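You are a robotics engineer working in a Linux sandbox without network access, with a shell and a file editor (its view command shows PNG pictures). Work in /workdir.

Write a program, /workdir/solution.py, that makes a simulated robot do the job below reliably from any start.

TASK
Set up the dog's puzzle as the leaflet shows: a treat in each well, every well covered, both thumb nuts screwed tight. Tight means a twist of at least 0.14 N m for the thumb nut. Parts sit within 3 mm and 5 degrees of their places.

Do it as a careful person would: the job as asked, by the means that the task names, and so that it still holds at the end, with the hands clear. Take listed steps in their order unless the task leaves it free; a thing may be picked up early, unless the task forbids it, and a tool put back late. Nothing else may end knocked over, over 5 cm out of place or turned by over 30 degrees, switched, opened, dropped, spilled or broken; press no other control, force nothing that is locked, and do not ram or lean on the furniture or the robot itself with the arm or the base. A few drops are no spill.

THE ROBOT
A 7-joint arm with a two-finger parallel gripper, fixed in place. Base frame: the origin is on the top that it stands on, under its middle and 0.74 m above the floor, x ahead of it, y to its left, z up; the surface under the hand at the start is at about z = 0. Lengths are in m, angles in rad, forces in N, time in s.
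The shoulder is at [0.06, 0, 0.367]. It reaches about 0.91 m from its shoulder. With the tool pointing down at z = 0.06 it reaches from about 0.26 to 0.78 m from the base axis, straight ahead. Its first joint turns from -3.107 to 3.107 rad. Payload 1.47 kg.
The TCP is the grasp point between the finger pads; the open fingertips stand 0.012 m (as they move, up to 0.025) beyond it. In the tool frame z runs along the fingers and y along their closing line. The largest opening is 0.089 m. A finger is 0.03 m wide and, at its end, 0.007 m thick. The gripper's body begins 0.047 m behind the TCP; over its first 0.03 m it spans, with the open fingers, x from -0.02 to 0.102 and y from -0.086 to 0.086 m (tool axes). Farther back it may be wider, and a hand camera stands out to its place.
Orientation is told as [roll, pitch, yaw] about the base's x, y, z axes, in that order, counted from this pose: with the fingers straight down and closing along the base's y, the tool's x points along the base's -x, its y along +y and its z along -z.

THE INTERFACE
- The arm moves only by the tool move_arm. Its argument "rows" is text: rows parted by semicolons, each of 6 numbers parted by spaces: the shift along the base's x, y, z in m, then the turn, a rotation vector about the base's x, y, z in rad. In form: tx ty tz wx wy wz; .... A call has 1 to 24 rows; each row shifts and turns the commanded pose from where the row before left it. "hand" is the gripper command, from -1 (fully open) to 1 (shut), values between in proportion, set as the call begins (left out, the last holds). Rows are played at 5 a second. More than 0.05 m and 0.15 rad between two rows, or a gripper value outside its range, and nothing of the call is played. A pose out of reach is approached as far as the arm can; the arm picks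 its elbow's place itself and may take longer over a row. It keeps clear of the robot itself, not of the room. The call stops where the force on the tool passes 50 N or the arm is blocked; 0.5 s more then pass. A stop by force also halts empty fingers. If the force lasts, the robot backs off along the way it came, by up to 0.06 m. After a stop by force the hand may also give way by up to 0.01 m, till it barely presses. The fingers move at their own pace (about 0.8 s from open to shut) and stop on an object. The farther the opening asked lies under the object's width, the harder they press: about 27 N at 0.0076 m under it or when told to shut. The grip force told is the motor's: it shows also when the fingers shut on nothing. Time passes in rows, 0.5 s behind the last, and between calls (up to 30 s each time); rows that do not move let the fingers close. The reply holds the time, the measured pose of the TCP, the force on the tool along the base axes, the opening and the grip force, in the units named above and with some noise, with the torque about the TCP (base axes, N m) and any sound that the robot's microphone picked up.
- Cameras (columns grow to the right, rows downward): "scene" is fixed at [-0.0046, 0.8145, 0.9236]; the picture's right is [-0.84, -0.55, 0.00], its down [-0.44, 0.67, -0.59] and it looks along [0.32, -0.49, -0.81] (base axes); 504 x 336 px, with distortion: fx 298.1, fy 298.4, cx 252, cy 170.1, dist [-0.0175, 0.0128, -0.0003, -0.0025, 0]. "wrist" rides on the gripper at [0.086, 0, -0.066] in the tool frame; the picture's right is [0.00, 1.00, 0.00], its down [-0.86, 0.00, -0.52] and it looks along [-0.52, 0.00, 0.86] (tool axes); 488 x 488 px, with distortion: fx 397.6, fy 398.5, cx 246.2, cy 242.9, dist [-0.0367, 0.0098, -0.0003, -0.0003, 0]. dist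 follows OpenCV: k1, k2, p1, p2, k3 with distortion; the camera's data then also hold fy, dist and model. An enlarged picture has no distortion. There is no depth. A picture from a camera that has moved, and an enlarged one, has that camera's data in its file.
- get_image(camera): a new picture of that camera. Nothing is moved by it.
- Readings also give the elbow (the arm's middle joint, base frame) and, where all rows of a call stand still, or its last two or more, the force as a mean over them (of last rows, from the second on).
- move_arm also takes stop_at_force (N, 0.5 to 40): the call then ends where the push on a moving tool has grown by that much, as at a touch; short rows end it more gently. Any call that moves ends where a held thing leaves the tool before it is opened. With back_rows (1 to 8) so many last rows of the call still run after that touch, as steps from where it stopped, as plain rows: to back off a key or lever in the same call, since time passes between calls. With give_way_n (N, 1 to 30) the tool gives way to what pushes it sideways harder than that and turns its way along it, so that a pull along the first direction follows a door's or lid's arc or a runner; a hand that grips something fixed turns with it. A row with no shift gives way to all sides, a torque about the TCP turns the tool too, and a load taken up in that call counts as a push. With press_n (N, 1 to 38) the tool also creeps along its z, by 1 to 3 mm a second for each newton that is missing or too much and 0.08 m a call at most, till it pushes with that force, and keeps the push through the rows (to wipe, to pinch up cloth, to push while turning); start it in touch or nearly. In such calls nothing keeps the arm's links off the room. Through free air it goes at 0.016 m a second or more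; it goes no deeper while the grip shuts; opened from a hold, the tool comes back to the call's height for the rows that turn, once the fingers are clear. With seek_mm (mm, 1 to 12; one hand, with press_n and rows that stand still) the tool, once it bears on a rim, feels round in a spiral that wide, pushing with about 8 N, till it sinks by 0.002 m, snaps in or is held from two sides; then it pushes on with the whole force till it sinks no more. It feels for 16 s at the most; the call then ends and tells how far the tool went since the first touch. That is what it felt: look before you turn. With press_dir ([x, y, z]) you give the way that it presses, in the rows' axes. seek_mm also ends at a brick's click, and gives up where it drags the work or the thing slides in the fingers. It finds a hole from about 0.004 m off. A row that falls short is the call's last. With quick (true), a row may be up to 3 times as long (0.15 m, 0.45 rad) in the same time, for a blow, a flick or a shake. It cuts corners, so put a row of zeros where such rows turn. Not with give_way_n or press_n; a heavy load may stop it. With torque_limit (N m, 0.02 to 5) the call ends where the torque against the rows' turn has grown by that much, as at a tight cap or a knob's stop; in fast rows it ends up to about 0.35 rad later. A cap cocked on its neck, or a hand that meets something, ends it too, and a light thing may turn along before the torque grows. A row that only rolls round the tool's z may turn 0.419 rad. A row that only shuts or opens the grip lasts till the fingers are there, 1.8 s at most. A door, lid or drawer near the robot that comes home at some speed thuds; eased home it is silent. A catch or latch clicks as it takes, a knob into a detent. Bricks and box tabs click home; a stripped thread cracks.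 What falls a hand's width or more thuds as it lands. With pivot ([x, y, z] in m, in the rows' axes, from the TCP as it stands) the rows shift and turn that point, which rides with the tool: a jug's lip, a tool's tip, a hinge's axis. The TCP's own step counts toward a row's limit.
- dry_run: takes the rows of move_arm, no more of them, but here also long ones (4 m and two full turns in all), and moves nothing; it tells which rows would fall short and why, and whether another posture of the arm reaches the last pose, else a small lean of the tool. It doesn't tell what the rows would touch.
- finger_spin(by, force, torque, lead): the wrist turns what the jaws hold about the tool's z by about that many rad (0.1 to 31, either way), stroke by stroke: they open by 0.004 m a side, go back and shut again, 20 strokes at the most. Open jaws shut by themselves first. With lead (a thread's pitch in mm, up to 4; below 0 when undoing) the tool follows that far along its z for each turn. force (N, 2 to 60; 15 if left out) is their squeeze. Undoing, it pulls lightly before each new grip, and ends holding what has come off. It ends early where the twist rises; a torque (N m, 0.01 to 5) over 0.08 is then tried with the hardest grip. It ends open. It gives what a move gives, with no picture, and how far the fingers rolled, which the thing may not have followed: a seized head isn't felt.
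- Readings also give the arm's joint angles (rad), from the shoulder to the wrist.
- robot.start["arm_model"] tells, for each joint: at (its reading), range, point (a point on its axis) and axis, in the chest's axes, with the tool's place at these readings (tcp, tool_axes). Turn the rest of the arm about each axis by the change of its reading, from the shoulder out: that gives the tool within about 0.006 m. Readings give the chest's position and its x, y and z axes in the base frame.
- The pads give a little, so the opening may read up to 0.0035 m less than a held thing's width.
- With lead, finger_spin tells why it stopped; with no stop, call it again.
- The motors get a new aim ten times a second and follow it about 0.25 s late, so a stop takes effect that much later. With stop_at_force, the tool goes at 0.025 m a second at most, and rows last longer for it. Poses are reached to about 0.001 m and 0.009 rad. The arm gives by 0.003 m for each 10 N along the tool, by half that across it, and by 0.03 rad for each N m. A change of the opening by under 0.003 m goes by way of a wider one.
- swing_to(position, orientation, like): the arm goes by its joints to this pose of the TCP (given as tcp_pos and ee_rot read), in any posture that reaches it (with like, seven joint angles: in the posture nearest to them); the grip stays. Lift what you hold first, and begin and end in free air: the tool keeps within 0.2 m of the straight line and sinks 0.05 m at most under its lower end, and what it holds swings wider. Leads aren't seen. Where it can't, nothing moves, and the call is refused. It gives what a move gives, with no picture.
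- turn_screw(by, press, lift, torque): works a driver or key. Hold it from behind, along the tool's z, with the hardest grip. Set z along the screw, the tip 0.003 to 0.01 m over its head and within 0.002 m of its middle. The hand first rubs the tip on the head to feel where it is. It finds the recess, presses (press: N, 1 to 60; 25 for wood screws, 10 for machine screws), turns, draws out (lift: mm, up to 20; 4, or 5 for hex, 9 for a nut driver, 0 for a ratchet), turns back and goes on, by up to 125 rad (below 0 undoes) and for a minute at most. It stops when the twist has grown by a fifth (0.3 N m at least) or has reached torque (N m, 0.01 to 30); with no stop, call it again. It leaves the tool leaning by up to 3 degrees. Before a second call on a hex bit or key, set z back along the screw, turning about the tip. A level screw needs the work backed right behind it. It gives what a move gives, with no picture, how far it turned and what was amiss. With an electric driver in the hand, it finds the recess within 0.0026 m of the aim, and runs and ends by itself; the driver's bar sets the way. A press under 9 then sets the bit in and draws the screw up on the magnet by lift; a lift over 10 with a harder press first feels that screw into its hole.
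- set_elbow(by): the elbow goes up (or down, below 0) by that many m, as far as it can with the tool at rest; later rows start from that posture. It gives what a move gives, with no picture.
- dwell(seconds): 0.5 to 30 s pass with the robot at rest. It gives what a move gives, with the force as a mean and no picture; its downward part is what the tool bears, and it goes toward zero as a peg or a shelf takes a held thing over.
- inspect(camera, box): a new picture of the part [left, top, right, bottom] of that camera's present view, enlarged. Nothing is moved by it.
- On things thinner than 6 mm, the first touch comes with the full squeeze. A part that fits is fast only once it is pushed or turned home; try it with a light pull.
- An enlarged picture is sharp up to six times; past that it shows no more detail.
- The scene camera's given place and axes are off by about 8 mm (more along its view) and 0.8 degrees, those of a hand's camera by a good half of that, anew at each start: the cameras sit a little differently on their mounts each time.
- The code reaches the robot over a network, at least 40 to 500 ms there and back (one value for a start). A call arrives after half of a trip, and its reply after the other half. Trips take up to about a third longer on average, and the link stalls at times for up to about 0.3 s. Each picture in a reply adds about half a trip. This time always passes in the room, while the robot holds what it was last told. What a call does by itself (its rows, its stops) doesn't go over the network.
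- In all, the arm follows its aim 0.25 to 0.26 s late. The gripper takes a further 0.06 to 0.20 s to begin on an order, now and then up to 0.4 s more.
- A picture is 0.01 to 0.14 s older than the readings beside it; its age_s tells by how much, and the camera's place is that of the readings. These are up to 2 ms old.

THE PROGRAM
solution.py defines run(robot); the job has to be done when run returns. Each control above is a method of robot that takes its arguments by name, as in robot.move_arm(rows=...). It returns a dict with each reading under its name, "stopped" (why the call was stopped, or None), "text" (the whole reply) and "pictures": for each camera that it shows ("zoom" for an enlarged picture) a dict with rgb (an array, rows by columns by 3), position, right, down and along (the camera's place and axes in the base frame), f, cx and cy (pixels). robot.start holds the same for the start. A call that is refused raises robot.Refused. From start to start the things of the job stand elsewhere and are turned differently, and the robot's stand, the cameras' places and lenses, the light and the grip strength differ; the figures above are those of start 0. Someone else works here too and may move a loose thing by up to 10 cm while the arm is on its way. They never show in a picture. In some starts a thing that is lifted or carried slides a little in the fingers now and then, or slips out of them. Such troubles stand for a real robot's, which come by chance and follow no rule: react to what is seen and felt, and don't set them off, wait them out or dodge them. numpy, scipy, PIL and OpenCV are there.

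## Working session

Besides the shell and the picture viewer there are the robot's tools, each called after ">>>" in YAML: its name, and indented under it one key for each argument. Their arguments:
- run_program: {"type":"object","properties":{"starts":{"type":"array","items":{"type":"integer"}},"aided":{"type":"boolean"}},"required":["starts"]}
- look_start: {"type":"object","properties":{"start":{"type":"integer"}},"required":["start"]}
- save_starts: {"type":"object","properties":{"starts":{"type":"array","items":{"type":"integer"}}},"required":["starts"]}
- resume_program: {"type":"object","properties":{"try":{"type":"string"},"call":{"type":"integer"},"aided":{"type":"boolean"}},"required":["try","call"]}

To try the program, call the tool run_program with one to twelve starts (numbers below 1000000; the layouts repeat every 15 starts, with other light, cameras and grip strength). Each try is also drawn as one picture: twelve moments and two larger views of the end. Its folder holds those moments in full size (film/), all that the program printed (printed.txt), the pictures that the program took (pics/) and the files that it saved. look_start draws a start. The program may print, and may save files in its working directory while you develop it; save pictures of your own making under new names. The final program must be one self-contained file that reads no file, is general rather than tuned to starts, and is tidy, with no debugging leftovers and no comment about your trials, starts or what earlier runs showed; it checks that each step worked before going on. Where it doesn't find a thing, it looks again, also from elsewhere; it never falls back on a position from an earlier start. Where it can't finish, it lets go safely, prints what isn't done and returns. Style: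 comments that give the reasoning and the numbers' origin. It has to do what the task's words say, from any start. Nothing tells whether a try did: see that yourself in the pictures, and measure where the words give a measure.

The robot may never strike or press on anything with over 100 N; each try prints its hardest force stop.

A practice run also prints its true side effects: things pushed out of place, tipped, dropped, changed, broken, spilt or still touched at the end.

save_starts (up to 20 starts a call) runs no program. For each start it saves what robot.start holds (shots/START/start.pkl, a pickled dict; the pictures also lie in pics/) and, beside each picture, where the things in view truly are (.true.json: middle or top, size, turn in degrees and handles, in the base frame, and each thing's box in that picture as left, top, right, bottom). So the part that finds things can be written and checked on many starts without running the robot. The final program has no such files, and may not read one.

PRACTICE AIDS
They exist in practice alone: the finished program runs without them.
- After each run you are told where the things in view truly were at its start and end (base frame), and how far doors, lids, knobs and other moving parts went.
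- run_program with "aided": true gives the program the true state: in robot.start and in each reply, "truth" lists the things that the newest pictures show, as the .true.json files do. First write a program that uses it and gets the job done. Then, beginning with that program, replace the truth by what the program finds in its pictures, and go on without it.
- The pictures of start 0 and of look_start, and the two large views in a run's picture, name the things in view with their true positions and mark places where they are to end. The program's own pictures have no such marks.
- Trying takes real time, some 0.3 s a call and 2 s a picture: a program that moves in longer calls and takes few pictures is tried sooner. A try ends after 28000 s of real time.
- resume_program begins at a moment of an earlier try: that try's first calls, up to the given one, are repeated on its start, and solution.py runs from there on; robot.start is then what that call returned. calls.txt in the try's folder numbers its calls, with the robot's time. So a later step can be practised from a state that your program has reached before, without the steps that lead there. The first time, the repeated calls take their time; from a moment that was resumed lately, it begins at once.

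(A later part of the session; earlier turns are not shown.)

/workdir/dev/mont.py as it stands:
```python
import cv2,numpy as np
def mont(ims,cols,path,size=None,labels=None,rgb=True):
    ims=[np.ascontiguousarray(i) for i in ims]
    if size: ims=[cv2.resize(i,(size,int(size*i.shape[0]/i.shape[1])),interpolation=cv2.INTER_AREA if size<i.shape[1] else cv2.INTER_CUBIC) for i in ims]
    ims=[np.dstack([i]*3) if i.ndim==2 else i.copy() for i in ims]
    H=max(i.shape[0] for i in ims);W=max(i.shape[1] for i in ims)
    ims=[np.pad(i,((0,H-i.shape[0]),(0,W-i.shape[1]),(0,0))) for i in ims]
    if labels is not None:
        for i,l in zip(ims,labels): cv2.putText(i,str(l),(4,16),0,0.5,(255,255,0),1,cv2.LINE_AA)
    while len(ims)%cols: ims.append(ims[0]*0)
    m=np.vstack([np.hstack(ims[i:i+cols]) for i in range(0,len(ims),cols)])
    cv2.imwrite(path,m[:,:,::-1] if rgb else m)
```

```bash
cd /workdir && for s in 16 19 22 24; do echo == $s; python3 dev/show.py 023_start$s -k=fitted | grep -v 'treat in' | cut -c1-100 | tail -n +12 | awk '{ok=1} {print}' | grep -v 's1.0/\|s0.9[0-9]*/' ; done; python3 dev/show.py 023_start21 70 125 -k=held,closed,setback,measure,grip | cut -c1-140;  python3 dev/show.py 023_start23 115 165 -k=held,closed,setback,measure,grip,veto | cut -c1-140; python3 dev/show.py 023_start23 128 139 -c -q | cut -c1-200
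```

```text
== 16
489 fitted right thumb nut [ 0.  -0.   0.4][ 0.  0. -0.] s0.16/m1.73 0.7131
495 fitted right thumb nut [0.  0.  5.9][-0.  0. -0.] s0.06/m1.91 0.6431
501 fitted right thumb nut [0.  0.  3.5][-0.  0.  0.] s0.12/m1.77 0.6397
== 19
545 fitted left slider [1.2 0.  0. ][ -0.    0.  179.7] s0.0/m2.0 1
545 fitted right slider [-1.2  0.  -0. ][ 0.  -0.  -0.2] s0.88/m0.26 0.9922
545 fitted bone block [-0.9  0.  -0. ][   0.    0. -180.] s0.89/m0.25 0.9985
546 fitted left slider [1.2 0.  0. ][ -0.    0.  179.7] s0.0/m2.0 1
555 fitted left slider [ 0.9  0.  -0. ][ -0.    0.  178.9] s0.0/m2.0 1
555 fitted bone block [-0.8  0.  -0. ][   0.     0.  -179.9] s0.85/m0.31 0.9985
556 fitted left slider [ 0.9  0.  -0. ][ -0.    0.  178.9] s0.0/m2.0 1
561 fitted left slider [ 1.  0. -0.][ -0.    0.  179.1] s0.83/m0.37 0.9998
565 fitted left slider [ 1.  0. -0.][ -0.    0.  179.1] s0.0/m2.0 1
565 fitted bone block [-0.7  0.  -0. ][ -0.    0.  179.9] s0.58/m0.88 0.999
== 22
449 fitted bone block [ 0.3 -0.   0. ][-0.  -0.  -0.2] s0.68/m0.73 0.9583
449 fitted left thumb nut [-0.1  0.  -0.3][-0. -0. -0.] s0.0/m2.0 nan
451 fitted left thumb nut [-0.1  0.  -0.3][-0. -0. -0.] s0.0/m2.0 nan
458 fitted bone block [ 0.3 -0.   0. ][0. 0. 0.] s0.66/m0.93 0.9581
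458 fitted left thumb nut [-0.1  0.1 -0.8][-0. -0.  0.] s0.0/m2.0 nan
459 fitted left thumb nut [-0.1  0.1 -0.8][-0. -0.  0.] s0.0/m2.0 nan
466 fitted bone block [ 0.4 -0.   0. ][-0.   0.  -0.2] s0.59/m0.95 0.9719
466 fitted left thumb nut [-0.1  0.1 -0.6][-0. -0.  0.] s0.0/m2.0 nan
== 24
472 fitted left thumb nut [-0.   0.1 -0.1][-0. -0.  0.] s0.0/m2.0 0
473 fitted left thumb nut [-0.   0.1 -0.1][-0. -0.  0.] s0.0/m2.0 0
480 fitted left thumb nut [-0.1  0.2  0.7][-0. -0.  0.] s0.0/m2.0 0
481 fitted left thumb nut [-0.1  0.2  0.7][-0. -0.  0.] s0.0/m2.0 0
488 fitted left thumb nut [-0.1  0.2 -0.3][-0. -0.  0.] s0.17/m1.8 0.1667
71 measure treat [493.  150.1  -0. ][  0.    0.  156.1] [s0.98/m0.28]
74 grip treat [-0.  -0.  32.2][180.   0. 180.] True
75 measure treat [493.  150.6   0. ][ -0.   -0.  156.3] [s0.97/m0.39]
78 closed 0.0202 0.0208 28.3 [-0.1 -0.5 0]
82 setback the treat is not in the hand as it was taken
85 held treat [ 0.1 -0.4 32. ][ 0.1 -0.2 -0.2] s0.93/m0.47 [ 0.4  0.  32. ][ 0.1 -0.1 -0.3]
92 measure treat [ 379.9 -359.     0. ][ -0.    0.  119.3] [s0.97/m0.34]
94 grip treat [-0.  -0.  32.2][180.   0. 180.] True
95 measure treat [ 380.2 -358.7    0. ][ -0.   -0.  119.6] [s0.99/m0.36]
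98 closed 0.0199 0.0208 27.7 [-0.5 -0.1 -0.5]
102 setback the treat is not in the hand as it was taken
105 held treat [-1.3 -0.4 32.2][ 0.   0.  -0.1] s0.92/m0.43 [-0.9  0.  32.3][-0.  -0.  -0.2]
112 measure treat [ 380.9 -359.5    0. ][ -0.    0.  119.9] [s1.0/m0.32]
114 grip treat [-0.  -0.  32.2][180.   0. 180.] True
115 measure treat [ 380.7 -359.3    0. ][ -0.  -0. 120.] [s0.99/m0.36]
118 closed 0.02 0.0208 27.5 [0.8 -0.5 0.7]
122 setback the treat is not in the hand as it was taken
125 held treat [-1.2 -0.4 32.6][-0.1 -0.3  0.1] s0.98/m0.44 [-0.8  0.  32.6][-0.1 -0.2  0. ]
115 closed 0.02 0.0208 27.8 [0.3 0 0.1]
119 held treat [-0.1 -0.1 32.3][ 0.  -0.2 -0.1] s0.49/m1.17 [ 0.  0. 32.][ 0.  -0.1 -0.1]
121 held treat [-0.   0.  32.2][-0.  -0.3  0.5] s0.64/m0.92 [ 0.  0. 32.][ 0.  -0.1 -0.1]
129 measure treat [ 103.6 -228.1    0. ][  0.   -0.  119.2] [s0.97/m0.25]
131 grip treat [-0.  -0.  32.2][180.   0. 180.] True
132 measure treat [ 103.4 -227.9    0. ][  0.   -0.  119.2] [s0.99/m0.28]
135 closed 0.0199 0.0208 27.6 [0.4 -0.1 0.2]
137 veto [-659.4  389.6   59.3 -919.5    3.    -0. ]
137 veto [-659.4  389.6   59.3 -919.5    3.    -0. ]
137 veto [-659.4  389.6   59.3 -919.5    3.    -0. ]
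137 veto [-659.4  389.6   59.3 -919.5    3.    -0. ]
137 veto [-660.   389.8   59.3 2222.7    3.     0. ]
138 veto [-660.   389.8   59.3 2222.7    3.     0. ]
139 setback the place of the treat in the back left well cannot be reached
139 veto [-1333.2   299.9    32.8  -234.8     3.     -0. ]
139 veto [-1333.2   299.9    32.8  -234.8     3.     -0. ]
139 veto [-1333.2   299.9    32.8  -234.8     3.     -0. ]
139 veto [-1333.2   299.9    32.8  -234.8     3.     -0. ]
139 veto [-1362.4   319.9    32.8  -205.6     3.     -0. ]
139 veto [-1362.4   319.9    32.8  -205.6     3.     -0. ]
139 veto [-1362.4   319.9    32.8  -205.6     3.     -0. ]
139 veto [-1362.4   319.9    32.8  -205.6     3.     -0. ]
139 veto [-1388.2   339.9    32.8  -179.9     3.     -0. ]
139 veto [-1388.2   339.9    32.8  -179.9     3.     -0. ]
139 veto [-1388.2   339.9    32.8  -179.9     3.     -0. ]
139 veto [-1388.2   339.9    32.8  -179.9     3.     -0. ]
139 veto [-1411.    359.9    32.8  -157.      3.     -0. ]
139 veto [-1411.    359.9    32.8  -157.      3.     -0. ]
139 veto [-1411.    359.9    32.8  -157.      3.     -0. ]
139 veto [-1411.    359.9    32.8  -157.      3.     -0. ]
139 veto [-1424.9   319.9    32.8  -143.1     3.     -0. ]
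139 veto [-1424.9   319.9    32.8  -143.1     3.     -0. ]
139 veto [-1424.9   319.9    32.8  -143.1     3.     -0. ]
139 veto [-1424.9   319.9    32.8  -143.1     3.     -0. ]
139 veto [-1466.6   299.9    32.8  -101.4     3.     -0. ]
139 veto [-1466.6   299.9    32.8  -101.4     3.     -0. ]
139 veto [-1466.6   299.9    32.8  -101.4     3.     -0. ]
139 veto [-1466.6   299.9    32.8  -101.4     3.     -0. ]
139 veto [-1466.6   359.9    32.8  -101.4     3.     -0. ]
139 veto [-1466.6   359.9    32.8  -101.4     3.     -0. ]
139 veto [-1466.6   359.9    32.8  -101.4     3.     -0. ]
139 veto [-1466.6   359.9    32.8  -101.4     3.     -0. ]
139 veto [-1505.9   339.9    32.8   -62.2     3.     -0. ]
139 veto [-1505.9   339.9    32.8   -62.2     3.     -0. ]
139 veto [-1505.9   339.9    32.8   -62.2     3.     -0. ]
139 veto [-1505.9   339.9    32.8   -62.2     3.     -0. ]
139 veto [-1522.2   359.9    32.8   -45.8     3.     -0. ]
139 veto [-1522.2   359.9    32.8   -45.8     3.     -0. ]
139 veto [-1522.2   359.9    32.8   -45.8     3.     -0. ]
139 veto [-1522.2   359.9    32.8   -45.8     3.     -0. ]
139 veto [-1550.    319.9    32.8   -18.      3.     -0. ]
139 veto [-1550.    319.9    32.8   -18.      3.     -0. ]
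139 veto [-1550.    319.9    32.8   -18.      3.     -0. ]
139 veto [-1550.    319.9    32.8   -18.      3.     -0. ]
139 veto [-1564.7   339.9    32.8    -3.3     3.     -0. ]
139 veto [-1564.7   339.9    32.8    -3.3     3.     -0. ]
139 veto [-1564.7   339.9    32.8    -3.3     3.     -0. ]
139 veto [-1564.7   339.9    32.8    -3.3     3.     -0. ]
139 veto [-1577.8   359.9    32.8     9.8     3.     -0. ]
139 veto [-1577.8   359.9    32.8     9.8     3.     -0. ]
139 veto [-1577.8   359.9    32.8     9.8     3.     -0. ]
139 veto [-1577.8   359.9    32.8     9.8     3.     -0. ]
139 veto [-1612.5   319.9    32.8    44.5     3.     -0. ]
139 veto [-1612.5   319.9    32.8    44.5     3.     -0. ]
139 veto [-1612.5   319.9    32.8    44.5     3.     -0. ]
139 veto [-1612.5   319.9    32.8    44.5     3.     -0. ]
139 veto [-1623.6   339.9    32.8    55.5     3.     -0. ]
139 veto [-1623.6   339.9    32.8    55.5     3.     -0. ]
139 veto [-1623.6   339.9    32.8    55.5     3.     -0. ]
139 veto [-1623.6   339.9    32.8    55.5     3.     -0. ]
139 veto [-1666.7   299.9    32.8    98.7     3.     -0. ]
139 veto [-1666.7   299.9    32.8    98.7     3.     -0. ]
139 veto [-1666.7   299.9    32.8    98.7     3.     -0. ]
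139 veto [-1666.7   299.9    32.8    98.7     3.     -0. ]
139 veto [-1266.8   299.9    32.8   222.3     3.     -0. ]
139 veto [-1266.8   299.9    32.8   222.3     3.     -0. ]
139 veto [-1266.8   299.9    32.8   222.3     3.     -0. ]
139 veto [-1266.8   299.9    32.8   222.3     3.     -0. ]
139 veto [-1633.4   359.9    32.8    65.3     3.     -0. ]
139 veto [-1633.4   359.9    32.8    65.3     3.     -0. ]
139 veto [-1633.4   359.9    32.8    65.3     3.     -0. ]
139 veto [-1633.4   359.9    32.8    65.3     3.     -0. ]
139 veto [-1675.    319.9    32.8   107.      3.     -0. ]
139 veto [-1675.    319.9    32.8   107.      3.     -0. ]
139 veto [-1675.    319.9    32.8   107.      3.     -0. ]
139 veto [-1675.    319.9    32.8   107.      3.     -0. ]
139 veto [-1682.4   339.9    32.8   114.4     3.     -0. ]
139 veto [-1682.4   339.9    32.8   114.4     3.     -0. ]
139 veto [-1682.4   339.9    32.8   114.4     3.     -0. ]
139 veto [-1682.4   339.9    32.8   114.4     3.     -0. ]
139 veto [-1329.3   339.9    32.8  -238.7     3.     -0. ]
139 veto [-1329.3   339.9    32.8  -238.7     3.     -0. ]
139 veto [-1329.3   339.9    32.8  -238.7     3.     -0. ]
139 veto [-1329.3   339.9    32.8  -238.7     3.     -0. ]
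139 veto [-1733.4   299.9    32.8   165.4     3.     -0. ]
139 veto [-1733.4   299.9    32.8   165.4     3.     -0. ]
139 veto [-1733.4   299.9    32.8   165.4     3.     -0. ]
139 veto [-1733.4   299.9    32.8   165.4     3.     -0. ]
139 veto [-1688.9   359.9    32.8   120.9     3.     -0. ]
139 veto [-1688.9   359.9    32.8   120.9     3.     -0. ]
139 veto [-1688.9   359.9    32.8   120.9     3.     -0. ]
139 veto [-1688.9   359.9    32.8   120.9     3.     -0. ]
139 veto [-1737.6   319.9    32.8   169.6     3.     -0. ]
139 veto [-1737.6   319.9    32.8   169.6     3.     -0. ]
139 veto [-1737.6   319.9    32.8   169.6     3.     -0. ]
139 veto [-1737.6   319.9    32.8   169.6     3.     -0. ]
139 veto [-1355.5   359.9    32.8  -212.6     3.     -0. ]
139 veto [-1355.5   359.9    32.8  -212.6     3.     -0. ]
139 veto [-1355.5   359.9    32.8  -212.6     3.     -0. ]
139 veto [-1355.5   359.9    32.8  -212.6     3.     -0. ]
139 veto [-1741.3   339.9    32.8   173.2     3.     -0. ]
139 veto [-1741.3   339.9    32.8   173.2     3.     -0. ]
139 veto [-1741.3   339.9    32.8   173.2     3.     -0. ]
139 veto [-1741.3   339.9    32.8   173.2     3.     -0. ]
139 veto [-1349.9   399.9    32.8  -218.1     3.     -0. ]
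139 veto [-1349.9   399.9    32.8  -218.1     3.     -0. ]
139 veto [-1349.9   399.9    32.8  -218.1     3.     -0. ]
139 veto [-1349.9   399.9    32.8  -218.1     3.     -0. ]
139 veto [-1800.1   299.9    32.8   232.1     3.     -0. ]
139 veto [-1800.1   299.9    32.8   232.1     3.     -0. ]
139 veto [-1800.1   299.9    32.8   232.1     3.     -0. ]
139 veto [-1800.1   299.9    32.8   232.1     3.     -0. ]
139 veto [-1378.9   379.9    32.8  -189.1     3.     -0. ]
139 veto [-1378.9   379.9    32.8  -189.1     3.     -0. ]
139 veto [-1378.9   379.9    32.8  -189.1     3.     -0. ]
139 veto [-1378.9   379.9    32.8  -189.1     3.     -0. ]
139 veto [-1399.9   299.9    32.8  -168.1     3.     -0. ]
139 veto [-1399.9   299.9    32.8  -168.1     3.     -0. ]
139 veto [-1399.9   299.9    32.8  -168.1     3.     -0. ]
139 veto [-1399.9   299.9    32.8  -168.1     3.     -0. ]
139 veto [-1744.5   359.9    32.8   176.5     3.     -0. ]
139 veto [-1744.5   359.9    32.8   176.5     3.     -0. ]
139 veto [-1744.5   359.9    32.8   176.5     3.     -0. ]
139 veto [-1744.5   359.9    32.8   176.5     3.     -0. ]
139 veto [-1800.1   319.9    32.8   232.1     3.     -0. ]
139 veto [-1800.1   319.9    32.8   232.1     3.     -0. ]
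139 veto [-1800.1   319.9    32.8   232.1     3.     -0. ]
139 veto [-1800.1   319.9    32.8   232.1     3.     -0. ]
139 veto [-1041.4   579.9    32.8    -3.      3.     -0. ]
140 veto [-1041.4   579.9    32.8    -3.      3.     -0. ]
141 veto [-1747.4   379.9    32.8   179.4     3.     -0. ]
141 veto [-1747.4   379.9    32.8   179.4     3.     -0. ]
141 veto [-1747.4   379.9    32.8   179.4     3.     -0. ]
141 veto [-1747.4   379.9    32.8   179.4     3.     -0. ]
141 veto [-1800.1   339.9    32.8   232.1     3.     -0. ]
141 veto [-1800.1   339.9    32.8   232.1     3.     -0. ]
141 veto [-1800.1   339.9    32.8   232.1     3.     -0. ]
141 veto [-1800.1   339.9    32.8   232.1     3.     -0. ]
141 veto [-1121.4   559.9    32.8    77.      3.     -0. ]
144 held treat [-0.2 -0.1 33.1][ 0.  -0.4 -0.1] s1.0/m0.33 [ 0.   0.  32.8][ 0.  -0.2 -0.2]
152 measure treat [ 303.9 -505.8    0. ][ -0.    0.  119.4] [s0.99/m0.31]
155 grip treat [-0.  -0.  32.2][180.   0. 180.] True
156 measure treat [ 303.7 -505.7    0. ][  0.   -0.  119.9] [s0.99/m0.33]
159 closed 0.0202 0.0208 27.8 [-0.2 0.3 0.3]
161 veto [-660.5  390.    58.6 -917.8    0.     2. ]
161 veto [-660.5  390.    58.6 -917.8    0.     2. ]
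161 veto [-660.5  390.    58.6 -917.8    0.     2. ]
161 veto [-660.5  390.    58.6 -917.8    0.     2. ]
164 veto [-659.   389.4   58.6 2222.3   -0.     2. ]
164 setback the place of the treat in the back left well cannot be reached
164 veto [-1333.4   300.4    32.1  -234.      0.      2. ]
164 veto [-1333.4   300.4    32.1  -234.      0.      2. ]
164 veto [-1333.4   300.4    32.1  -234.      0.      2. ]
164 veto [-1333.4   300.4    32.1  -234.      0.      2. ]
164 veto [-1362.6   320.4    32.1  -204.8     0.      2. ]
164 veto [-1362.6   320.4    32.1  -204.8     0.      2. ]
164 veto [-1362.6   320.4    32.1  -204.8     0.      2. ]
164 veto [-1362.6   320.4    32.1  -204.8     0.      2. ]
164 veto [-1388.3   340.4    32.1  -179.1     0.      2. ]
164 veto [-1388.3   340.4    32.1  -179.1     0.      2. ]
164 veto [-1388.3   340.4    32.1  -179.1     0.      2. ]
164 veto [-1388.3   340.4    32.1  -179.1     0.      2. ]
164 veto [-1411.1   360.4    32.1  -156.3     0.      2. ]
164 veto [-1411.1   360.4    32.1  -156.3     0.      2. ]
164 veto [-1411.1   360.4    32.1  -156.3     0.      2. ]
164 veto [-1411.1   360.4    32.1  -156.3     0.      2. ]
164 veto [-1425.    320.4    32.1  -142.4     0.      2. ]
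164 veto [-1425.    320.4    32.1  -142.4     0.      2. ]
164 veto [-1425.    320.4    32.1  -142.4     0.      2. ]
164 veto [-1425.    320.4    32.1  -142.4     0.      2. ]
164 veto [-1466.6   300.4    32.1  -100.8     0.      2. ]
164 veto [-1466.6   300.4    32.1  -100.8     0.      2. ]
164 veto [-1466.6   300.4    32.1  -100.8     0.      2. ]
164 veto [-1466.6   300.4    32.1  -100.8     0.      2. ]
164 veto [-1466.6   360.4    32.1  -100.8     0.      2. ]
164 veto [-1466.6   360.4    32.1  -100.8     0.      2. ]
164 veto [-1466.6   360.4    32.1  -100.8     0.      2. ]
164 veto [-1466.6   360.4    32.1  -100.8     0.      2. ]
164 veto [-1505.8   340.4    32.1   -61.6     0.      2. ]
164 veto [-1505.8   340.4    32.1   -61.6     0.      2. ]
164 veto [-1505.8   340.4    32.1   -61.6     0.      2. ]
164 veto [-1505.8   340.4    32.1   -61.6     0.      2. ]
164 veto [-1522.1   360.4    32.1   -45.3     0.      2. ]
164 veto [-1522.1   360.4    32.1   -45.3     0.      2. ]
164 veto [-1522.1   360.4    32.1   -45.3     0.      2. ]
164 veto [-1522.1   360.4    32.1   -45.3     0.      2. ]
164 veto [-1549.8   320.4    32.1   -17.6     0.      2. ]
164 veto [-1549.8   320.4    32.1   -17.6     0.      2. ]
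164 veto [-1549.8   320.4    32.1   -17.6     0.      2. ]
164 veto [-1549.8   320.4    32.1   -17.6     0.      2. ]
164 veto [-1564.5   340.4    32.1    -2.9     0.      2. ]
164 veto [-1564.5   340.4    32.1    -2.9     0.      2. ]
164 veto [-1564.5   340.4    32.1    -2.9     0.      2. ]
164 veto [-1564.5   340.4    32.1    -2.9     0.      2. ]
164 veto [-1577.6   360.4    32.1    10.2     0.      2. ]
164 veto [-1577.6   360.4    32.1    10.2     0.      2. ]
164 veto [-1577.6   360.4    32.1    10.2     0.      2. ]
164 veto [-1577.6   360.4    32.1    10.2     0.      2. ]
164 veto [-1612.2   320.4    32.1    44.8     0.      2. ]
164 veto [-1612.2   320.4    32.1    44.8     0.      2. ]
164 veto [-1612.2   320.4    32.1    44.8     0.      2. ]
164 veto [-1612.2   320.4    32.1    44.8     0.      2. ]
164 veto [-1623.3   340.4    32.1    55.9     0.      2. ]
164 veto [-1623.3   340.4    32.1    55.9     0.      2. ]
164 veto [-1623.3   340.4    32.1    55.9     0.      2. ]
164 veto [-1623.3   340.4    32.1    55.9     0.      2. ]
164 veto [-1666.3   300.4    32.1    98.9     0.      2. ]
164 veto [-1666.3   300.4    32.1    98.9     0.      2. ]
164 veto [-1666.3   300.4    32.1    98.9     0.      2. ]
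164 veto [-1666.3   300.4    32.1    98.9     0.      2. ]
164 veto [-1266.2   300.4    32.1   222.3     0.      2. ]
164 veto [-1266.2   300.4    32.1   222.3     0.      2. ]
164 veto [-1266.2   300.4    32.1   222.3     0.      2. ]
164 veto [-1266.2   300.4    32.1   222.3     0.      2. ]
164 veto [-1633.1   360.4    32.1    65.7     0.      2. ]
164 veto [-1633.1   360.4    32.1    65.7     0.      2. ]
164 veto [-1633.1   360.4    32.1    65.7     0.      2. ]
164 veto [-1633.1   360.4    32.1    65.7     0.      2. ]
164 veto [-1674.7   320.4    32.1   107.3     0.      2. ]
164 veto [-1674.7   320.4    32.1   107.3     0.      2. ]
164 veto [-1674.7   320.4    32.1   107.3     0.      2. ]
164 veto [-1674.7   320.4    32.1   107.3     0.      2. ]
164 veto [-1682.    340.4    32.1   114.6     0.      2. ]
164 veto [-1682.    340.4    32.1   114.6     0.      2. ]
164 veto [-1682.    340.4    32.1   114.6     0.      2. ]
164 veto [-1682.    340.4    32.1   114.6     0.      2. ]
164 veto [-1329.5   340.4    32.1  -237.9     0.      2. ]
164 veto [-1329.5   340.4    32.1  -237.9     0.      2. ]
164 veto [-1329.5   340.4    32.1  -237.9     0.      2. ]
164 veto [-1329.5   340.4    32.1  -237.9     0.      2. ]
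164 veto [-1732.9   300.4    32.1   165.5     0.      2. ]
164 veto [-1732.9   300.4    32.1   165.5     0.      2. ]
164 veto [-1732.9   300.4    32.1   165.5     0.      2. ]
164 veto [-1732.9   300.4    32.1   165.5     0.      2. ]
164 veto [-1688.6   360.4    32.1   121.2     0.      2. ]
164 veto [-1688.6   360.4    32.1   121.2     0.      2. ]
164 veto [-1688.6   360.4    32.1   121.2     0.      2. ]
164 veto [-1688.6   360.4    32.1   121.2     0.      2. ]
164 veto [-1737.1   320.4    32.1   169.7     0.      2. ]
164 veto [-1737.1   320.4    32.1   169.7     0.      2. ]
164 veto [-1737.1   320.4    32.1   169.7     0.      2. ]
164 veto [-1737.1   320.4    32.1   169.7     0.      2. ]
164 veto [-1355.6   360.4    32.1  -211.8     0.      2. ]
164 veto [-1355.6   360.4    32.1  -211.8     0.      2. ]
164 veto [-1355.6   360.4    32.1  -211.8     0.      2. ]
164 veto [-1355.6   360.4    32.1  -211.8     0.      2. ]
164 veto [-1740.8   340.4    32.1   173.4     0.      2. ]
164 veto [-1740.8   340.4    32.1   173.4     0.      2. ]
164 veto [-1740.8   340.4    32.1   173.4     0.      2. ]
164 veto [-1740.8   340.4    32.1   173.4     0.      2. ]
164 veto [-1350.1   400.4    32.1  -217.3     0.      2. ]
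164 veto [-1350.1   400.4    32.1  -217.3     0.      2. ]
164 veto [-1350.1   400.4    32.1  -217.3     0.      2. ]
164 veto [-1350.1   400.4    32.1  -217.3     0.      2. ]
164 veto [-1799.5   300.4    32.1   232.1     0.      2. ]
164 veto [-1799.5   300.4    32.1   232.1     0.      2. ]
164 veto [-1799.5   300.4    32.1   232.1     0.      2. ]
164 veto [-1799.5   300.4    32.1   232.1     0.      2. ]
164 veto [-1379.    380.4    32.1  -188.4     0.      2. ]
164 veto [-1379.    380.4    32.1  -188.4     0.      2. ]
164 veto [-1379.    380.4    32.1  -188.4     0.      2. ]
164 veto [-1379.    380.4    32.1  -188.4     0.      2. ]
164 veto [-1400.    300.4    32.1  -167.4     0.      2. ]
164 veto [-1400.    300.4    32.1  -167.4     0.      2. ]
164 veto [-1400.    300.4    32.1  -167.4     0.      2. ]
164 veto [-1400.    300.4    32.1  -167.4     0.      2. ]
164 veto [-1744.1   360.4    32.1   176.7     0.      2. ]
164 veto [-1744.1   360.4    32.1   176.7     0.      2. ]
164 veto [-1744.1   360.4    32.1   176.7     0.      2. ]
164 veto [-1744.1   360.4    32.1   176.7     0.      2. ]
164 veto [-1799.5   320.4    32.1   232.1     0.      2. ]
164 veto [-1799.5   320.4    32.1   232.1     0.      2. ]
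164 veto [-1799.5   320.4    32.1   232.1     0.      2. ]
164 veto [-1799.5   320.4    32.1   232.1     0.      2. ]
128 move_arm ['travel', 'look_at', 'examine'] {'rows': 14} [  94.1 -250.3  172.4] [-0.8, -0.3, 0.1] 0.0279 
129 get_image ['look_at', 'examine', 'fetch'] {'camera': 'wrist'} taken   
130 dry_run ['travel', 'pick', 'fetch'] {'rows': 13} every row is in reach   
131 move_arm ['travel', 'pick', 'fetch'] {'rows': 14, 'hand': 0.1711711711711712} [ 104.3 -227.6   77.3] [0.9, -0.5, 0.5] 0.037 
132 get_image ['pick', 'fetch', 'fill'] {'camera': 'wrist'} taken   
133 move_arm ['line', 'pick', 'fetch'] {'rows': 1} [ 104.2 -227.6   77.3] [-0.5, -1.0, 0.1] 0.037 
134 move_arm ['line', 'touch', 'pick'] {'rows': 16, 'stop_at_force': 3.0} [ 103.9 -227.7   32.8] [-0.2, 0.4, -1.0] 0.037 
135 move_arm ['pick', 'fetch', 'fill'] {'rows': 1, 'hand': 1.0} [ 103.8 -227.5   32.8] [0.4, -0.1, 0.2] 0.0199 
136 move_arm ['line', 'pick', 'fetch'] {'rows': 4} [ 103.6 -228.1   77.5] [-0.3, 1.0, -0.3] 0.0199 
137 set_elbow ['travel', 'bring', 'put_treat'] {'by': 0.3} [ 103.4 -228.4   77.2] [1.1, 1.0, -0.6] 0.0199 
138 dry_run ['travel', 'bring', 'put_treat'] {'rows': 24} would fall short: row 13, 14, 15, 16, 17, 18, 19, 20, 21, 22   
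139 dry_run ['travel', 'bring', 'put_treat'] {'rows': 24} would fall short: row 13, 14, 15, 16, 17, 18, 19, 20, 21, 22   
```

```bash
cd /workdir && wc -l src/*.py && cat src/1_geometry.py
```

```text
  298 src/1_geometry.py
  415 src/2_vision.py
  294 src/3_motion.py
  305 src/4_scene.py
  475 src/5_job.py
 1787 total
"""Sets up the dog's puzzle in the order of its leaflet.

The leaflet's steps: a treat into each of the five wells; a slider in at the middle of the
channel and along to the left; the other one along to the right; the bone block between them;
a swing cover onto each stud; a thumb nut onto each stud, screwed tight.

Everything is found with the hand's camera, by fitting models of the parts to its pictures.
Lengths are in m, angles in rad and forces in N; a pose is a 4 x 4 matrix.
"""
import itertools
from dataclasses import dataclass

import cv2
import numpy as np
from scipy import ndimage
from scipy.spatial.transform import Rotation


class Setback(Exception):
    """A step did not work; it can be tried again."""


class Stuck(Exception):
    """The job cannot be taken further."""


# ------------------------------------------------------------------------------------ poses

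def pose(place=(0, 0, 0), yaw=0.0, lean=0.0, roll=0.0):
    result = np.eye(4)
    result[:3, :3] = Rotation.from_euler("xyz", [roll, lean, yaw]).as_matrix()
    result[:3, 3] = place
    return result


DOWN = np.diag([-1.0, 1.0, -1.0, 1.0])  # the tool's axes when ee_rot reads zero


def tool_pose(place, yaw, lean=0.0, roll=0.0):
    """The lean is about the fingers' closing line; above zero it raises the camera's side."""
    return pose(place, yaw, lean, roll) @ DOWN


def twist(six):
    """The pose made of a shift and a rotation vector."""
    result = pose(six[:3])
    result[:3, :3] = Rotation.from_rotvec(six[3:]).as_matrix()
    return result


def inverse(frame):
    return np.linalg.inv(frame)


def moved(frame, points):
    return np.asarray(points) @ frame[:3, :3].T + frame[:3, 3]


def raised(frame, height):
    return pose((0, 0, height)) @ frame


def backed(tool, distance):
    """The tool pose drawn back along its fingers."""
    return tool @ pose((0, 0, -distance))


def turn_between(first, second):
    return Rotation.from_matrix(second[:3, :3] @ first[:3, :3].T).as_rotvec()


def apart(first, second):
    """The horizontal distance between two poses."""
    return np.linalg.norm(first[:2, 3] - second[:2, 3])


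def yaw_of(frame):
    return np.arctan2(frame[1, 0], frame[0, 0])


def tilt_of(frame):
    return np.arccos(np.clip(frame[2, 2], -1, 1))


def wrap(angle, period=2 * np.pi):
    return (angle + period / 2) % period - period / 2


# ----------------------------------------------------------------------------------- shapes
# The sizes of the board, the parts and the leaflet were measured in enlarged pictures taken
# from several sides. A solid is the convex hull of its corners.

def disc(radius, z, x=0.0, y=0.0, corners=32):
    angles = np.linspace(0, 2 * np.pi, corners, endpoint=False)
    return np.c_[x + radius * np.cos(angles), y + radius * np.sin(angles), np.full(corners, z)]


def turned(profile, x=0.0, y=0.0, corners=32):
    """A round solid from its (radius, height) pairs."""
    return np.vstack([disc(radius, z, x, y, corners) for radius, z in profile])


def cuboid(xs, ys, zs):
    return np.array(list(itertools.product(xs, ys, zs)), float)


def knob(foot, top):
    return turned([(0.012, foot), (0.012, top - 0.004), (0.009, top)])


def bone(half_length, half_width, radius, waist, foot, top):
    """A bar with two round lobes at either end."""
    profile = [(radius - 0.0006, foot), (radius, foot + 0.0006), (radius, top - 0.002), (radius - 0.002, top)]
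    return [cuboid((-half_length, half_length), (-waist, waist), (foot + 0.001, top - 0.0015))] + [
        turned(profile, i * half_length, j * half_width, 16) for i in (-1, 1) for j in (-1, 1)]


@dataclass(eq=False)
class Kind:
    """A kind of part. Its frame lies in the middle of its foot, under the place to grip."""
    name: str
    base: list        # solids that the fingers stay above
    handle: list      # solids that the fingers take
    round: bool       # whether the handle can be taken from any side
    symmetry: float   # the turn after which it looks the same; 0 for any turn
    tip: float        # the fingertips' height over its foot when it is taken for fitting
    hue: tuple        # in degrees, once the picture is balanced on the table's green
    saturation: float  # the least

    def __post_init__(self):
        self.solids = self.base + self.handle
        self.corners = np.vstack(self.solids)
        self.height = self.corners[:, 2].max()
        self.handle_foot = min(solid[:, 2].min() for solid in self.handle)

    def width(self, direction):
        """The handle's width along a direction given in the part's own frame."""
        return np.ptp(np.vstack(self.handle) @ direction)


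# A treat is taken by its upper half, so that it hangs into the well before it is let go.
TREAT = Kind("treat", [], bone(0.0132, 0.0046, 0.0058, 0.0058, 0, 0.016),
             False, np.pi, 0.007, (11, 30), 0.36)
# On the slider and the block the fingertips stay over the channel's lips, 10.6 mm high.
SLIDER = Kind("slider", [np.vstack([cuboid((-0.0309, 0.0309), (-0.027, 0.027), (0, 0.005)),
                                    cuboid((-0.0271, 0.0271), (-0.0299, 0.0299), (0, 0.005))])],
              [knob(0.005, 0.027)], True, np.pi, 0.0125, (195, 240), 0.25)
BLOCK = Kind("bone block", [cuboid((-0.0334, 0.0334), (-0.030, 0.030), (0, 0.009))],
             bone(0.0187, 0.0058, 0.0072, 0.007, 0.009, 0.0307), False, np.pi, 0.014, (42, 58), 0.6)
COVER_ARM = 0.065  # from the cover's knob to its eye
COVER = Kind("swing cover", [turned([(0.030, 0), (0.030, 0.007)]),
                             turned([(0.015, 0), (0.015, 0.007)], COVER_ARM),
                             cuboid((0.025, 0.058), (-0.011, 0.011), (0, 0.007))],
             [knob(0.007, 0.029)], True, 2 * np.pi, 0.011, (17, 33), 0.42)
NUT = Kind("thumb nut", [], [turned([(0.015, 0), (0.015, 0.013), (0.0125, 0.0162)])],
           True, 0, 0.003, (-15, 12), 0.36)
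KINDS = (TREAT, SLIDER, BLOCK, COVER, NUT)


@dataclass(eq=False)
class Thing:
    kind: Kind
    pose: np.ndarray
    match: float = 1.0  # how well its model covered its patch of colour, 0 to 1
    tries: int = 0      # how often the hand has set out for it


# The board's frame is on the table under its middle: x runs along the channel, to the right as
# the leaflet draws it, and y towards the studs.
BOARD_X, BOARD_Y = 0.130, 0.085
DECK = 0.0315        # the level of the wells' rims, on which all covers lie
RAIL = 0.0421        # the top of the channel's rails and lips
RAIL_BACK = -0.001   # where the rails' half of the board ends
CHANNEL_Y, CHANNEL_END, CHANNEL_HALF = -0.043, 0.100, 0.031
LIP_START, LIP_HALF = 0.034, 0.0257
WELL_RADIUS, WELL_FLOOR = 0.0243, 0.009
WELLS = [(-0.068, CHANNEL_Y), (0.0, CHANNEL_Y), (0.068, CHANNEL_Y), (-0.040, 0.042), (0.040, 0.042)]
STUDS = [(-0.105, 0.042), (0.105, 0.042)]
STUD_SHOULDER, STUD_TOP = 0.041, 0.0498
PITCH = 0.00125  # the standard one for a stud 8 mm thick

BOARD_SOLIDS = [
    cuboid((-BOARD_X, BOARD_X), (-BOARD_Y, BOARD_Y), (0, DECK)),
    cuboid((-BOARD_X, BOARD_X), (-BOARD_Y, CHANNEL_Y - LIP_HALF), (DECK, RAIL)),
    cuboid((-BOARD_X, BOARD_X), (CHANNEL_Y + LIP_HALF, RAIL_BACK), (DECK, RAIL)),
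    cuboid((-BOARD_X, -CHANNEL_END), (-BOARD_Y, RAIL_BACK), (DECK, RAIL)),
    cuboid((CHANNEL_END, BOARD_X), (-BOARD_Y, RAIL_BACK), (DECK, RAIL)),
] + [turned([(0.006, DECK), (0.006, STUD_SHOULDER), (0.003, STUD_TOP)], x, y, 8) for x, y in STUDS]


def along_edges(segments, spacing):
    """Points along straight edges, with the edges' directions."""
    points, directions = [], []
    for start, end in np.asarray(segments, float):
        length = np.linalg.norm(end - start)
        count = int(np.ceil(length / spacing))
        points.append(start + np.outer((np.arange(count) + 0.5) / count, end - start))
        directions.append(np.tile((end - start) / length, (count, 1)))
    return np.vstack(points), np.vstack(directions)


def board_edges():
    """The edges that show from above: the wells' rims, the outline and the channel."""
    segments = [((-BOARD_X, y, z), (BOARD_X, y, z))
                for y, z in ((BOARD_Y, DECK), (RAIL_BACK, RAIL), (-BOARD_Y, RAIL))]
    for x, y in WELLS:
        rim = disc(WELL_RADIUS, DECK, x, y, 48)
        segments += zip(rim, np.roll(rim, -1, axis=0))
    for side in (-1, 1):
        x, end = side * BOARD_X, side * CHANNEL_END
        segments += [((x, 0.012, DECK), (x, BOARD_Y, DECK)),
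                     ((x, -BOARD_Y, RAIL), (x, RAIL_BACK, RAIL)),
                     ((end, CHANNEL_Y - LIP_HALF, RAIL), (end, CHANNEL_Y + LIP_HALF, RAIL))]
        segments += [((side * LIP_START, y, RAIL), (end, y, RAIL))
                     for y in (CHANNEL_Y - LIP_HALF, CHANNEL_Y + LIP_HALF)]
    return along_edges(segments, 0.004)


BOARD_EDGES = board_edges()

TRAY_FLOOR, TRAY_RIM = 0.004, 0.010

# The leaflet's frame is in the middle of its front edge on the table, with y to its back. Its
# sheet leans back by 30 degrees over a flat foot; LEAFLET_SHEET has y up the sheet.
LEAFLET_HALF, LEAFLET_LENGTH, LEAFLET_DEPTH = 0.210, 0.306, 0.193
LEAFLET_SHEET = pose(roll=np.radians(60))
# In tiles, so that the sheet can be drawn into a picture even when it reaches behind the camera.
LEAFLET_TILES = [cuboid((x, x + LEAFLET_HALF / 2), (y, y + LEAFLET_LENGTH / 4), (-0.004, 0))
                 for x in LEAFLET_HALF * np.arange(-1, 1, 0.5)
                 for y in LEAFLET_LENGTH * np.arange(0, 1, 0.25)]
LEAFLET_BACKING = [
    cuboid((-LEAFLET_HALF, LEAFLET_HALF), (0, LEAFLET_DEPTH), (0, 0.006)),  # its foot
    cuboid((-1.5, 1.5), (LEAFLET_DEPTH + 0.01, 1.0), (0, 2.0)),  # the wall that it stands before
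]


@dataclass(eq=False)
class Slot:
    """A place on the board, in its frame, where the leaflet wants a part."""
    name: str
    kind: Kind
    pose: np.ndarray
    lying: np.ndarray = None  # where its part was let go of, or last seen, on the board
    tight: bool = False       # whether a nut's twist has risen
    done: bool = False


def leaflet_steps():
    sides = (("left", -1), ("right", 1))
    names = ("front left", "front middle", "front right", "back left", "back right")
    return ([Slot(f"treat in the {name} well", TREAT, pose((x, y, WELL_FLOOR)))
             for name, (x, y) in zip(names, WELLS)]
            + [Slot(f"{name} slider", SLIDER, pose((*WELLS[1 + side], DECK))) for name, side in sides]
            + [Slot("bone block", BLOCK, pose((*WELLS[1], DECK)))]
            + [Slot(f"{name} swing cover", COVER, pose((*well, DECK), np.pi * (side < 0)))
               for (name, side), well in zip(sides, WELLS[3:])]
            + [Slot(f"{name} thumb nut", NUT, pose((*stud, STUD_SHOULDER)))
               for (name, _), stud in zip(sides, STUDS)])


# ------------------------------------------------------------------------------ robot's shape
SHOULDER = np.array([0.06, 0.0, 0.367])
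FULL_GAP = 0.0888
FINGER_HALF = 0.015
CAMERA_PLACE = np.array([0.086, 0.0, -0.066])  # in the tool's frame
CAMERA_AXIS = np.array([-0.5176, 0.0, 0.8557])
STRAIGHT_DOWN = 0.544  # the lean at which the camera looks straight down


def tip_reach(gap):
    """How far the fingertips stand beyond the TCP, as felt by touching the table."""
    return np.interp(gap, [0, 0.022, 0.034, 0.045, 0.067, FULL_GAP],
                     [0.0246, 0.0252, 0.0247, 0.0238, 0.0196, 0.0123])


def finger_solids(gap):
    """Both fingers in the tool's frame: the thin end, the thick part and the links."""
    tip, half = tip_reach(gap), gap / 2
    steps = ((0.007, tip - 0.017, tip), (0.016, -0.030, tip - 0.017),
             (0.026, -0.047, -0.030), (0.042, -0.090, -0.047))
    return [cuboid((-FINGER_HALF, FINGER_HALF), (side * half, side * (half + thick)), (top, end))
            for side in (-1, 1) for thick, top, end in steps]


HAND_SOLIDS = [
    cuboid((-0.021, 0.021), (-0.052, 0.052), (-0.080, -0.047)),  # the body's front
    cuboid((-0.036, 0.036), (-0.052, 0.052), (-0.135, -0.080)),  # the body's back
    cuboid((-0.064, -0.036), (-0.020, 0.020), (-0.135, -0.078)),  # the box on its side
    cuboid((0.066, 0.104), (-0.014, 0.014), (-0.088, -0.047)),  # the camera
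    cuboid((0.036, 0.075), (-0.006, 0.006), (-0.115, -0.075)),  # the camera's stalk
]
STAND_SOLIDS = [
    cuboid((-0.155, 0.130), (-0.130, 0.225), (0.070, 0.100)),  # the plate under the arm
    cuboid((-0.105, 0.105), (-0.105, 0.105), (0.0, 0.070)),  # its foot
    cuboid((0.020, 0.100), (-0.040, 0.040), (0.100, 0.430)),  # the core of the arm's column
    cuboid((-0.165, -0.075), (0.125, 0.215), (0.100, 1.5)),  # the mast
]
```

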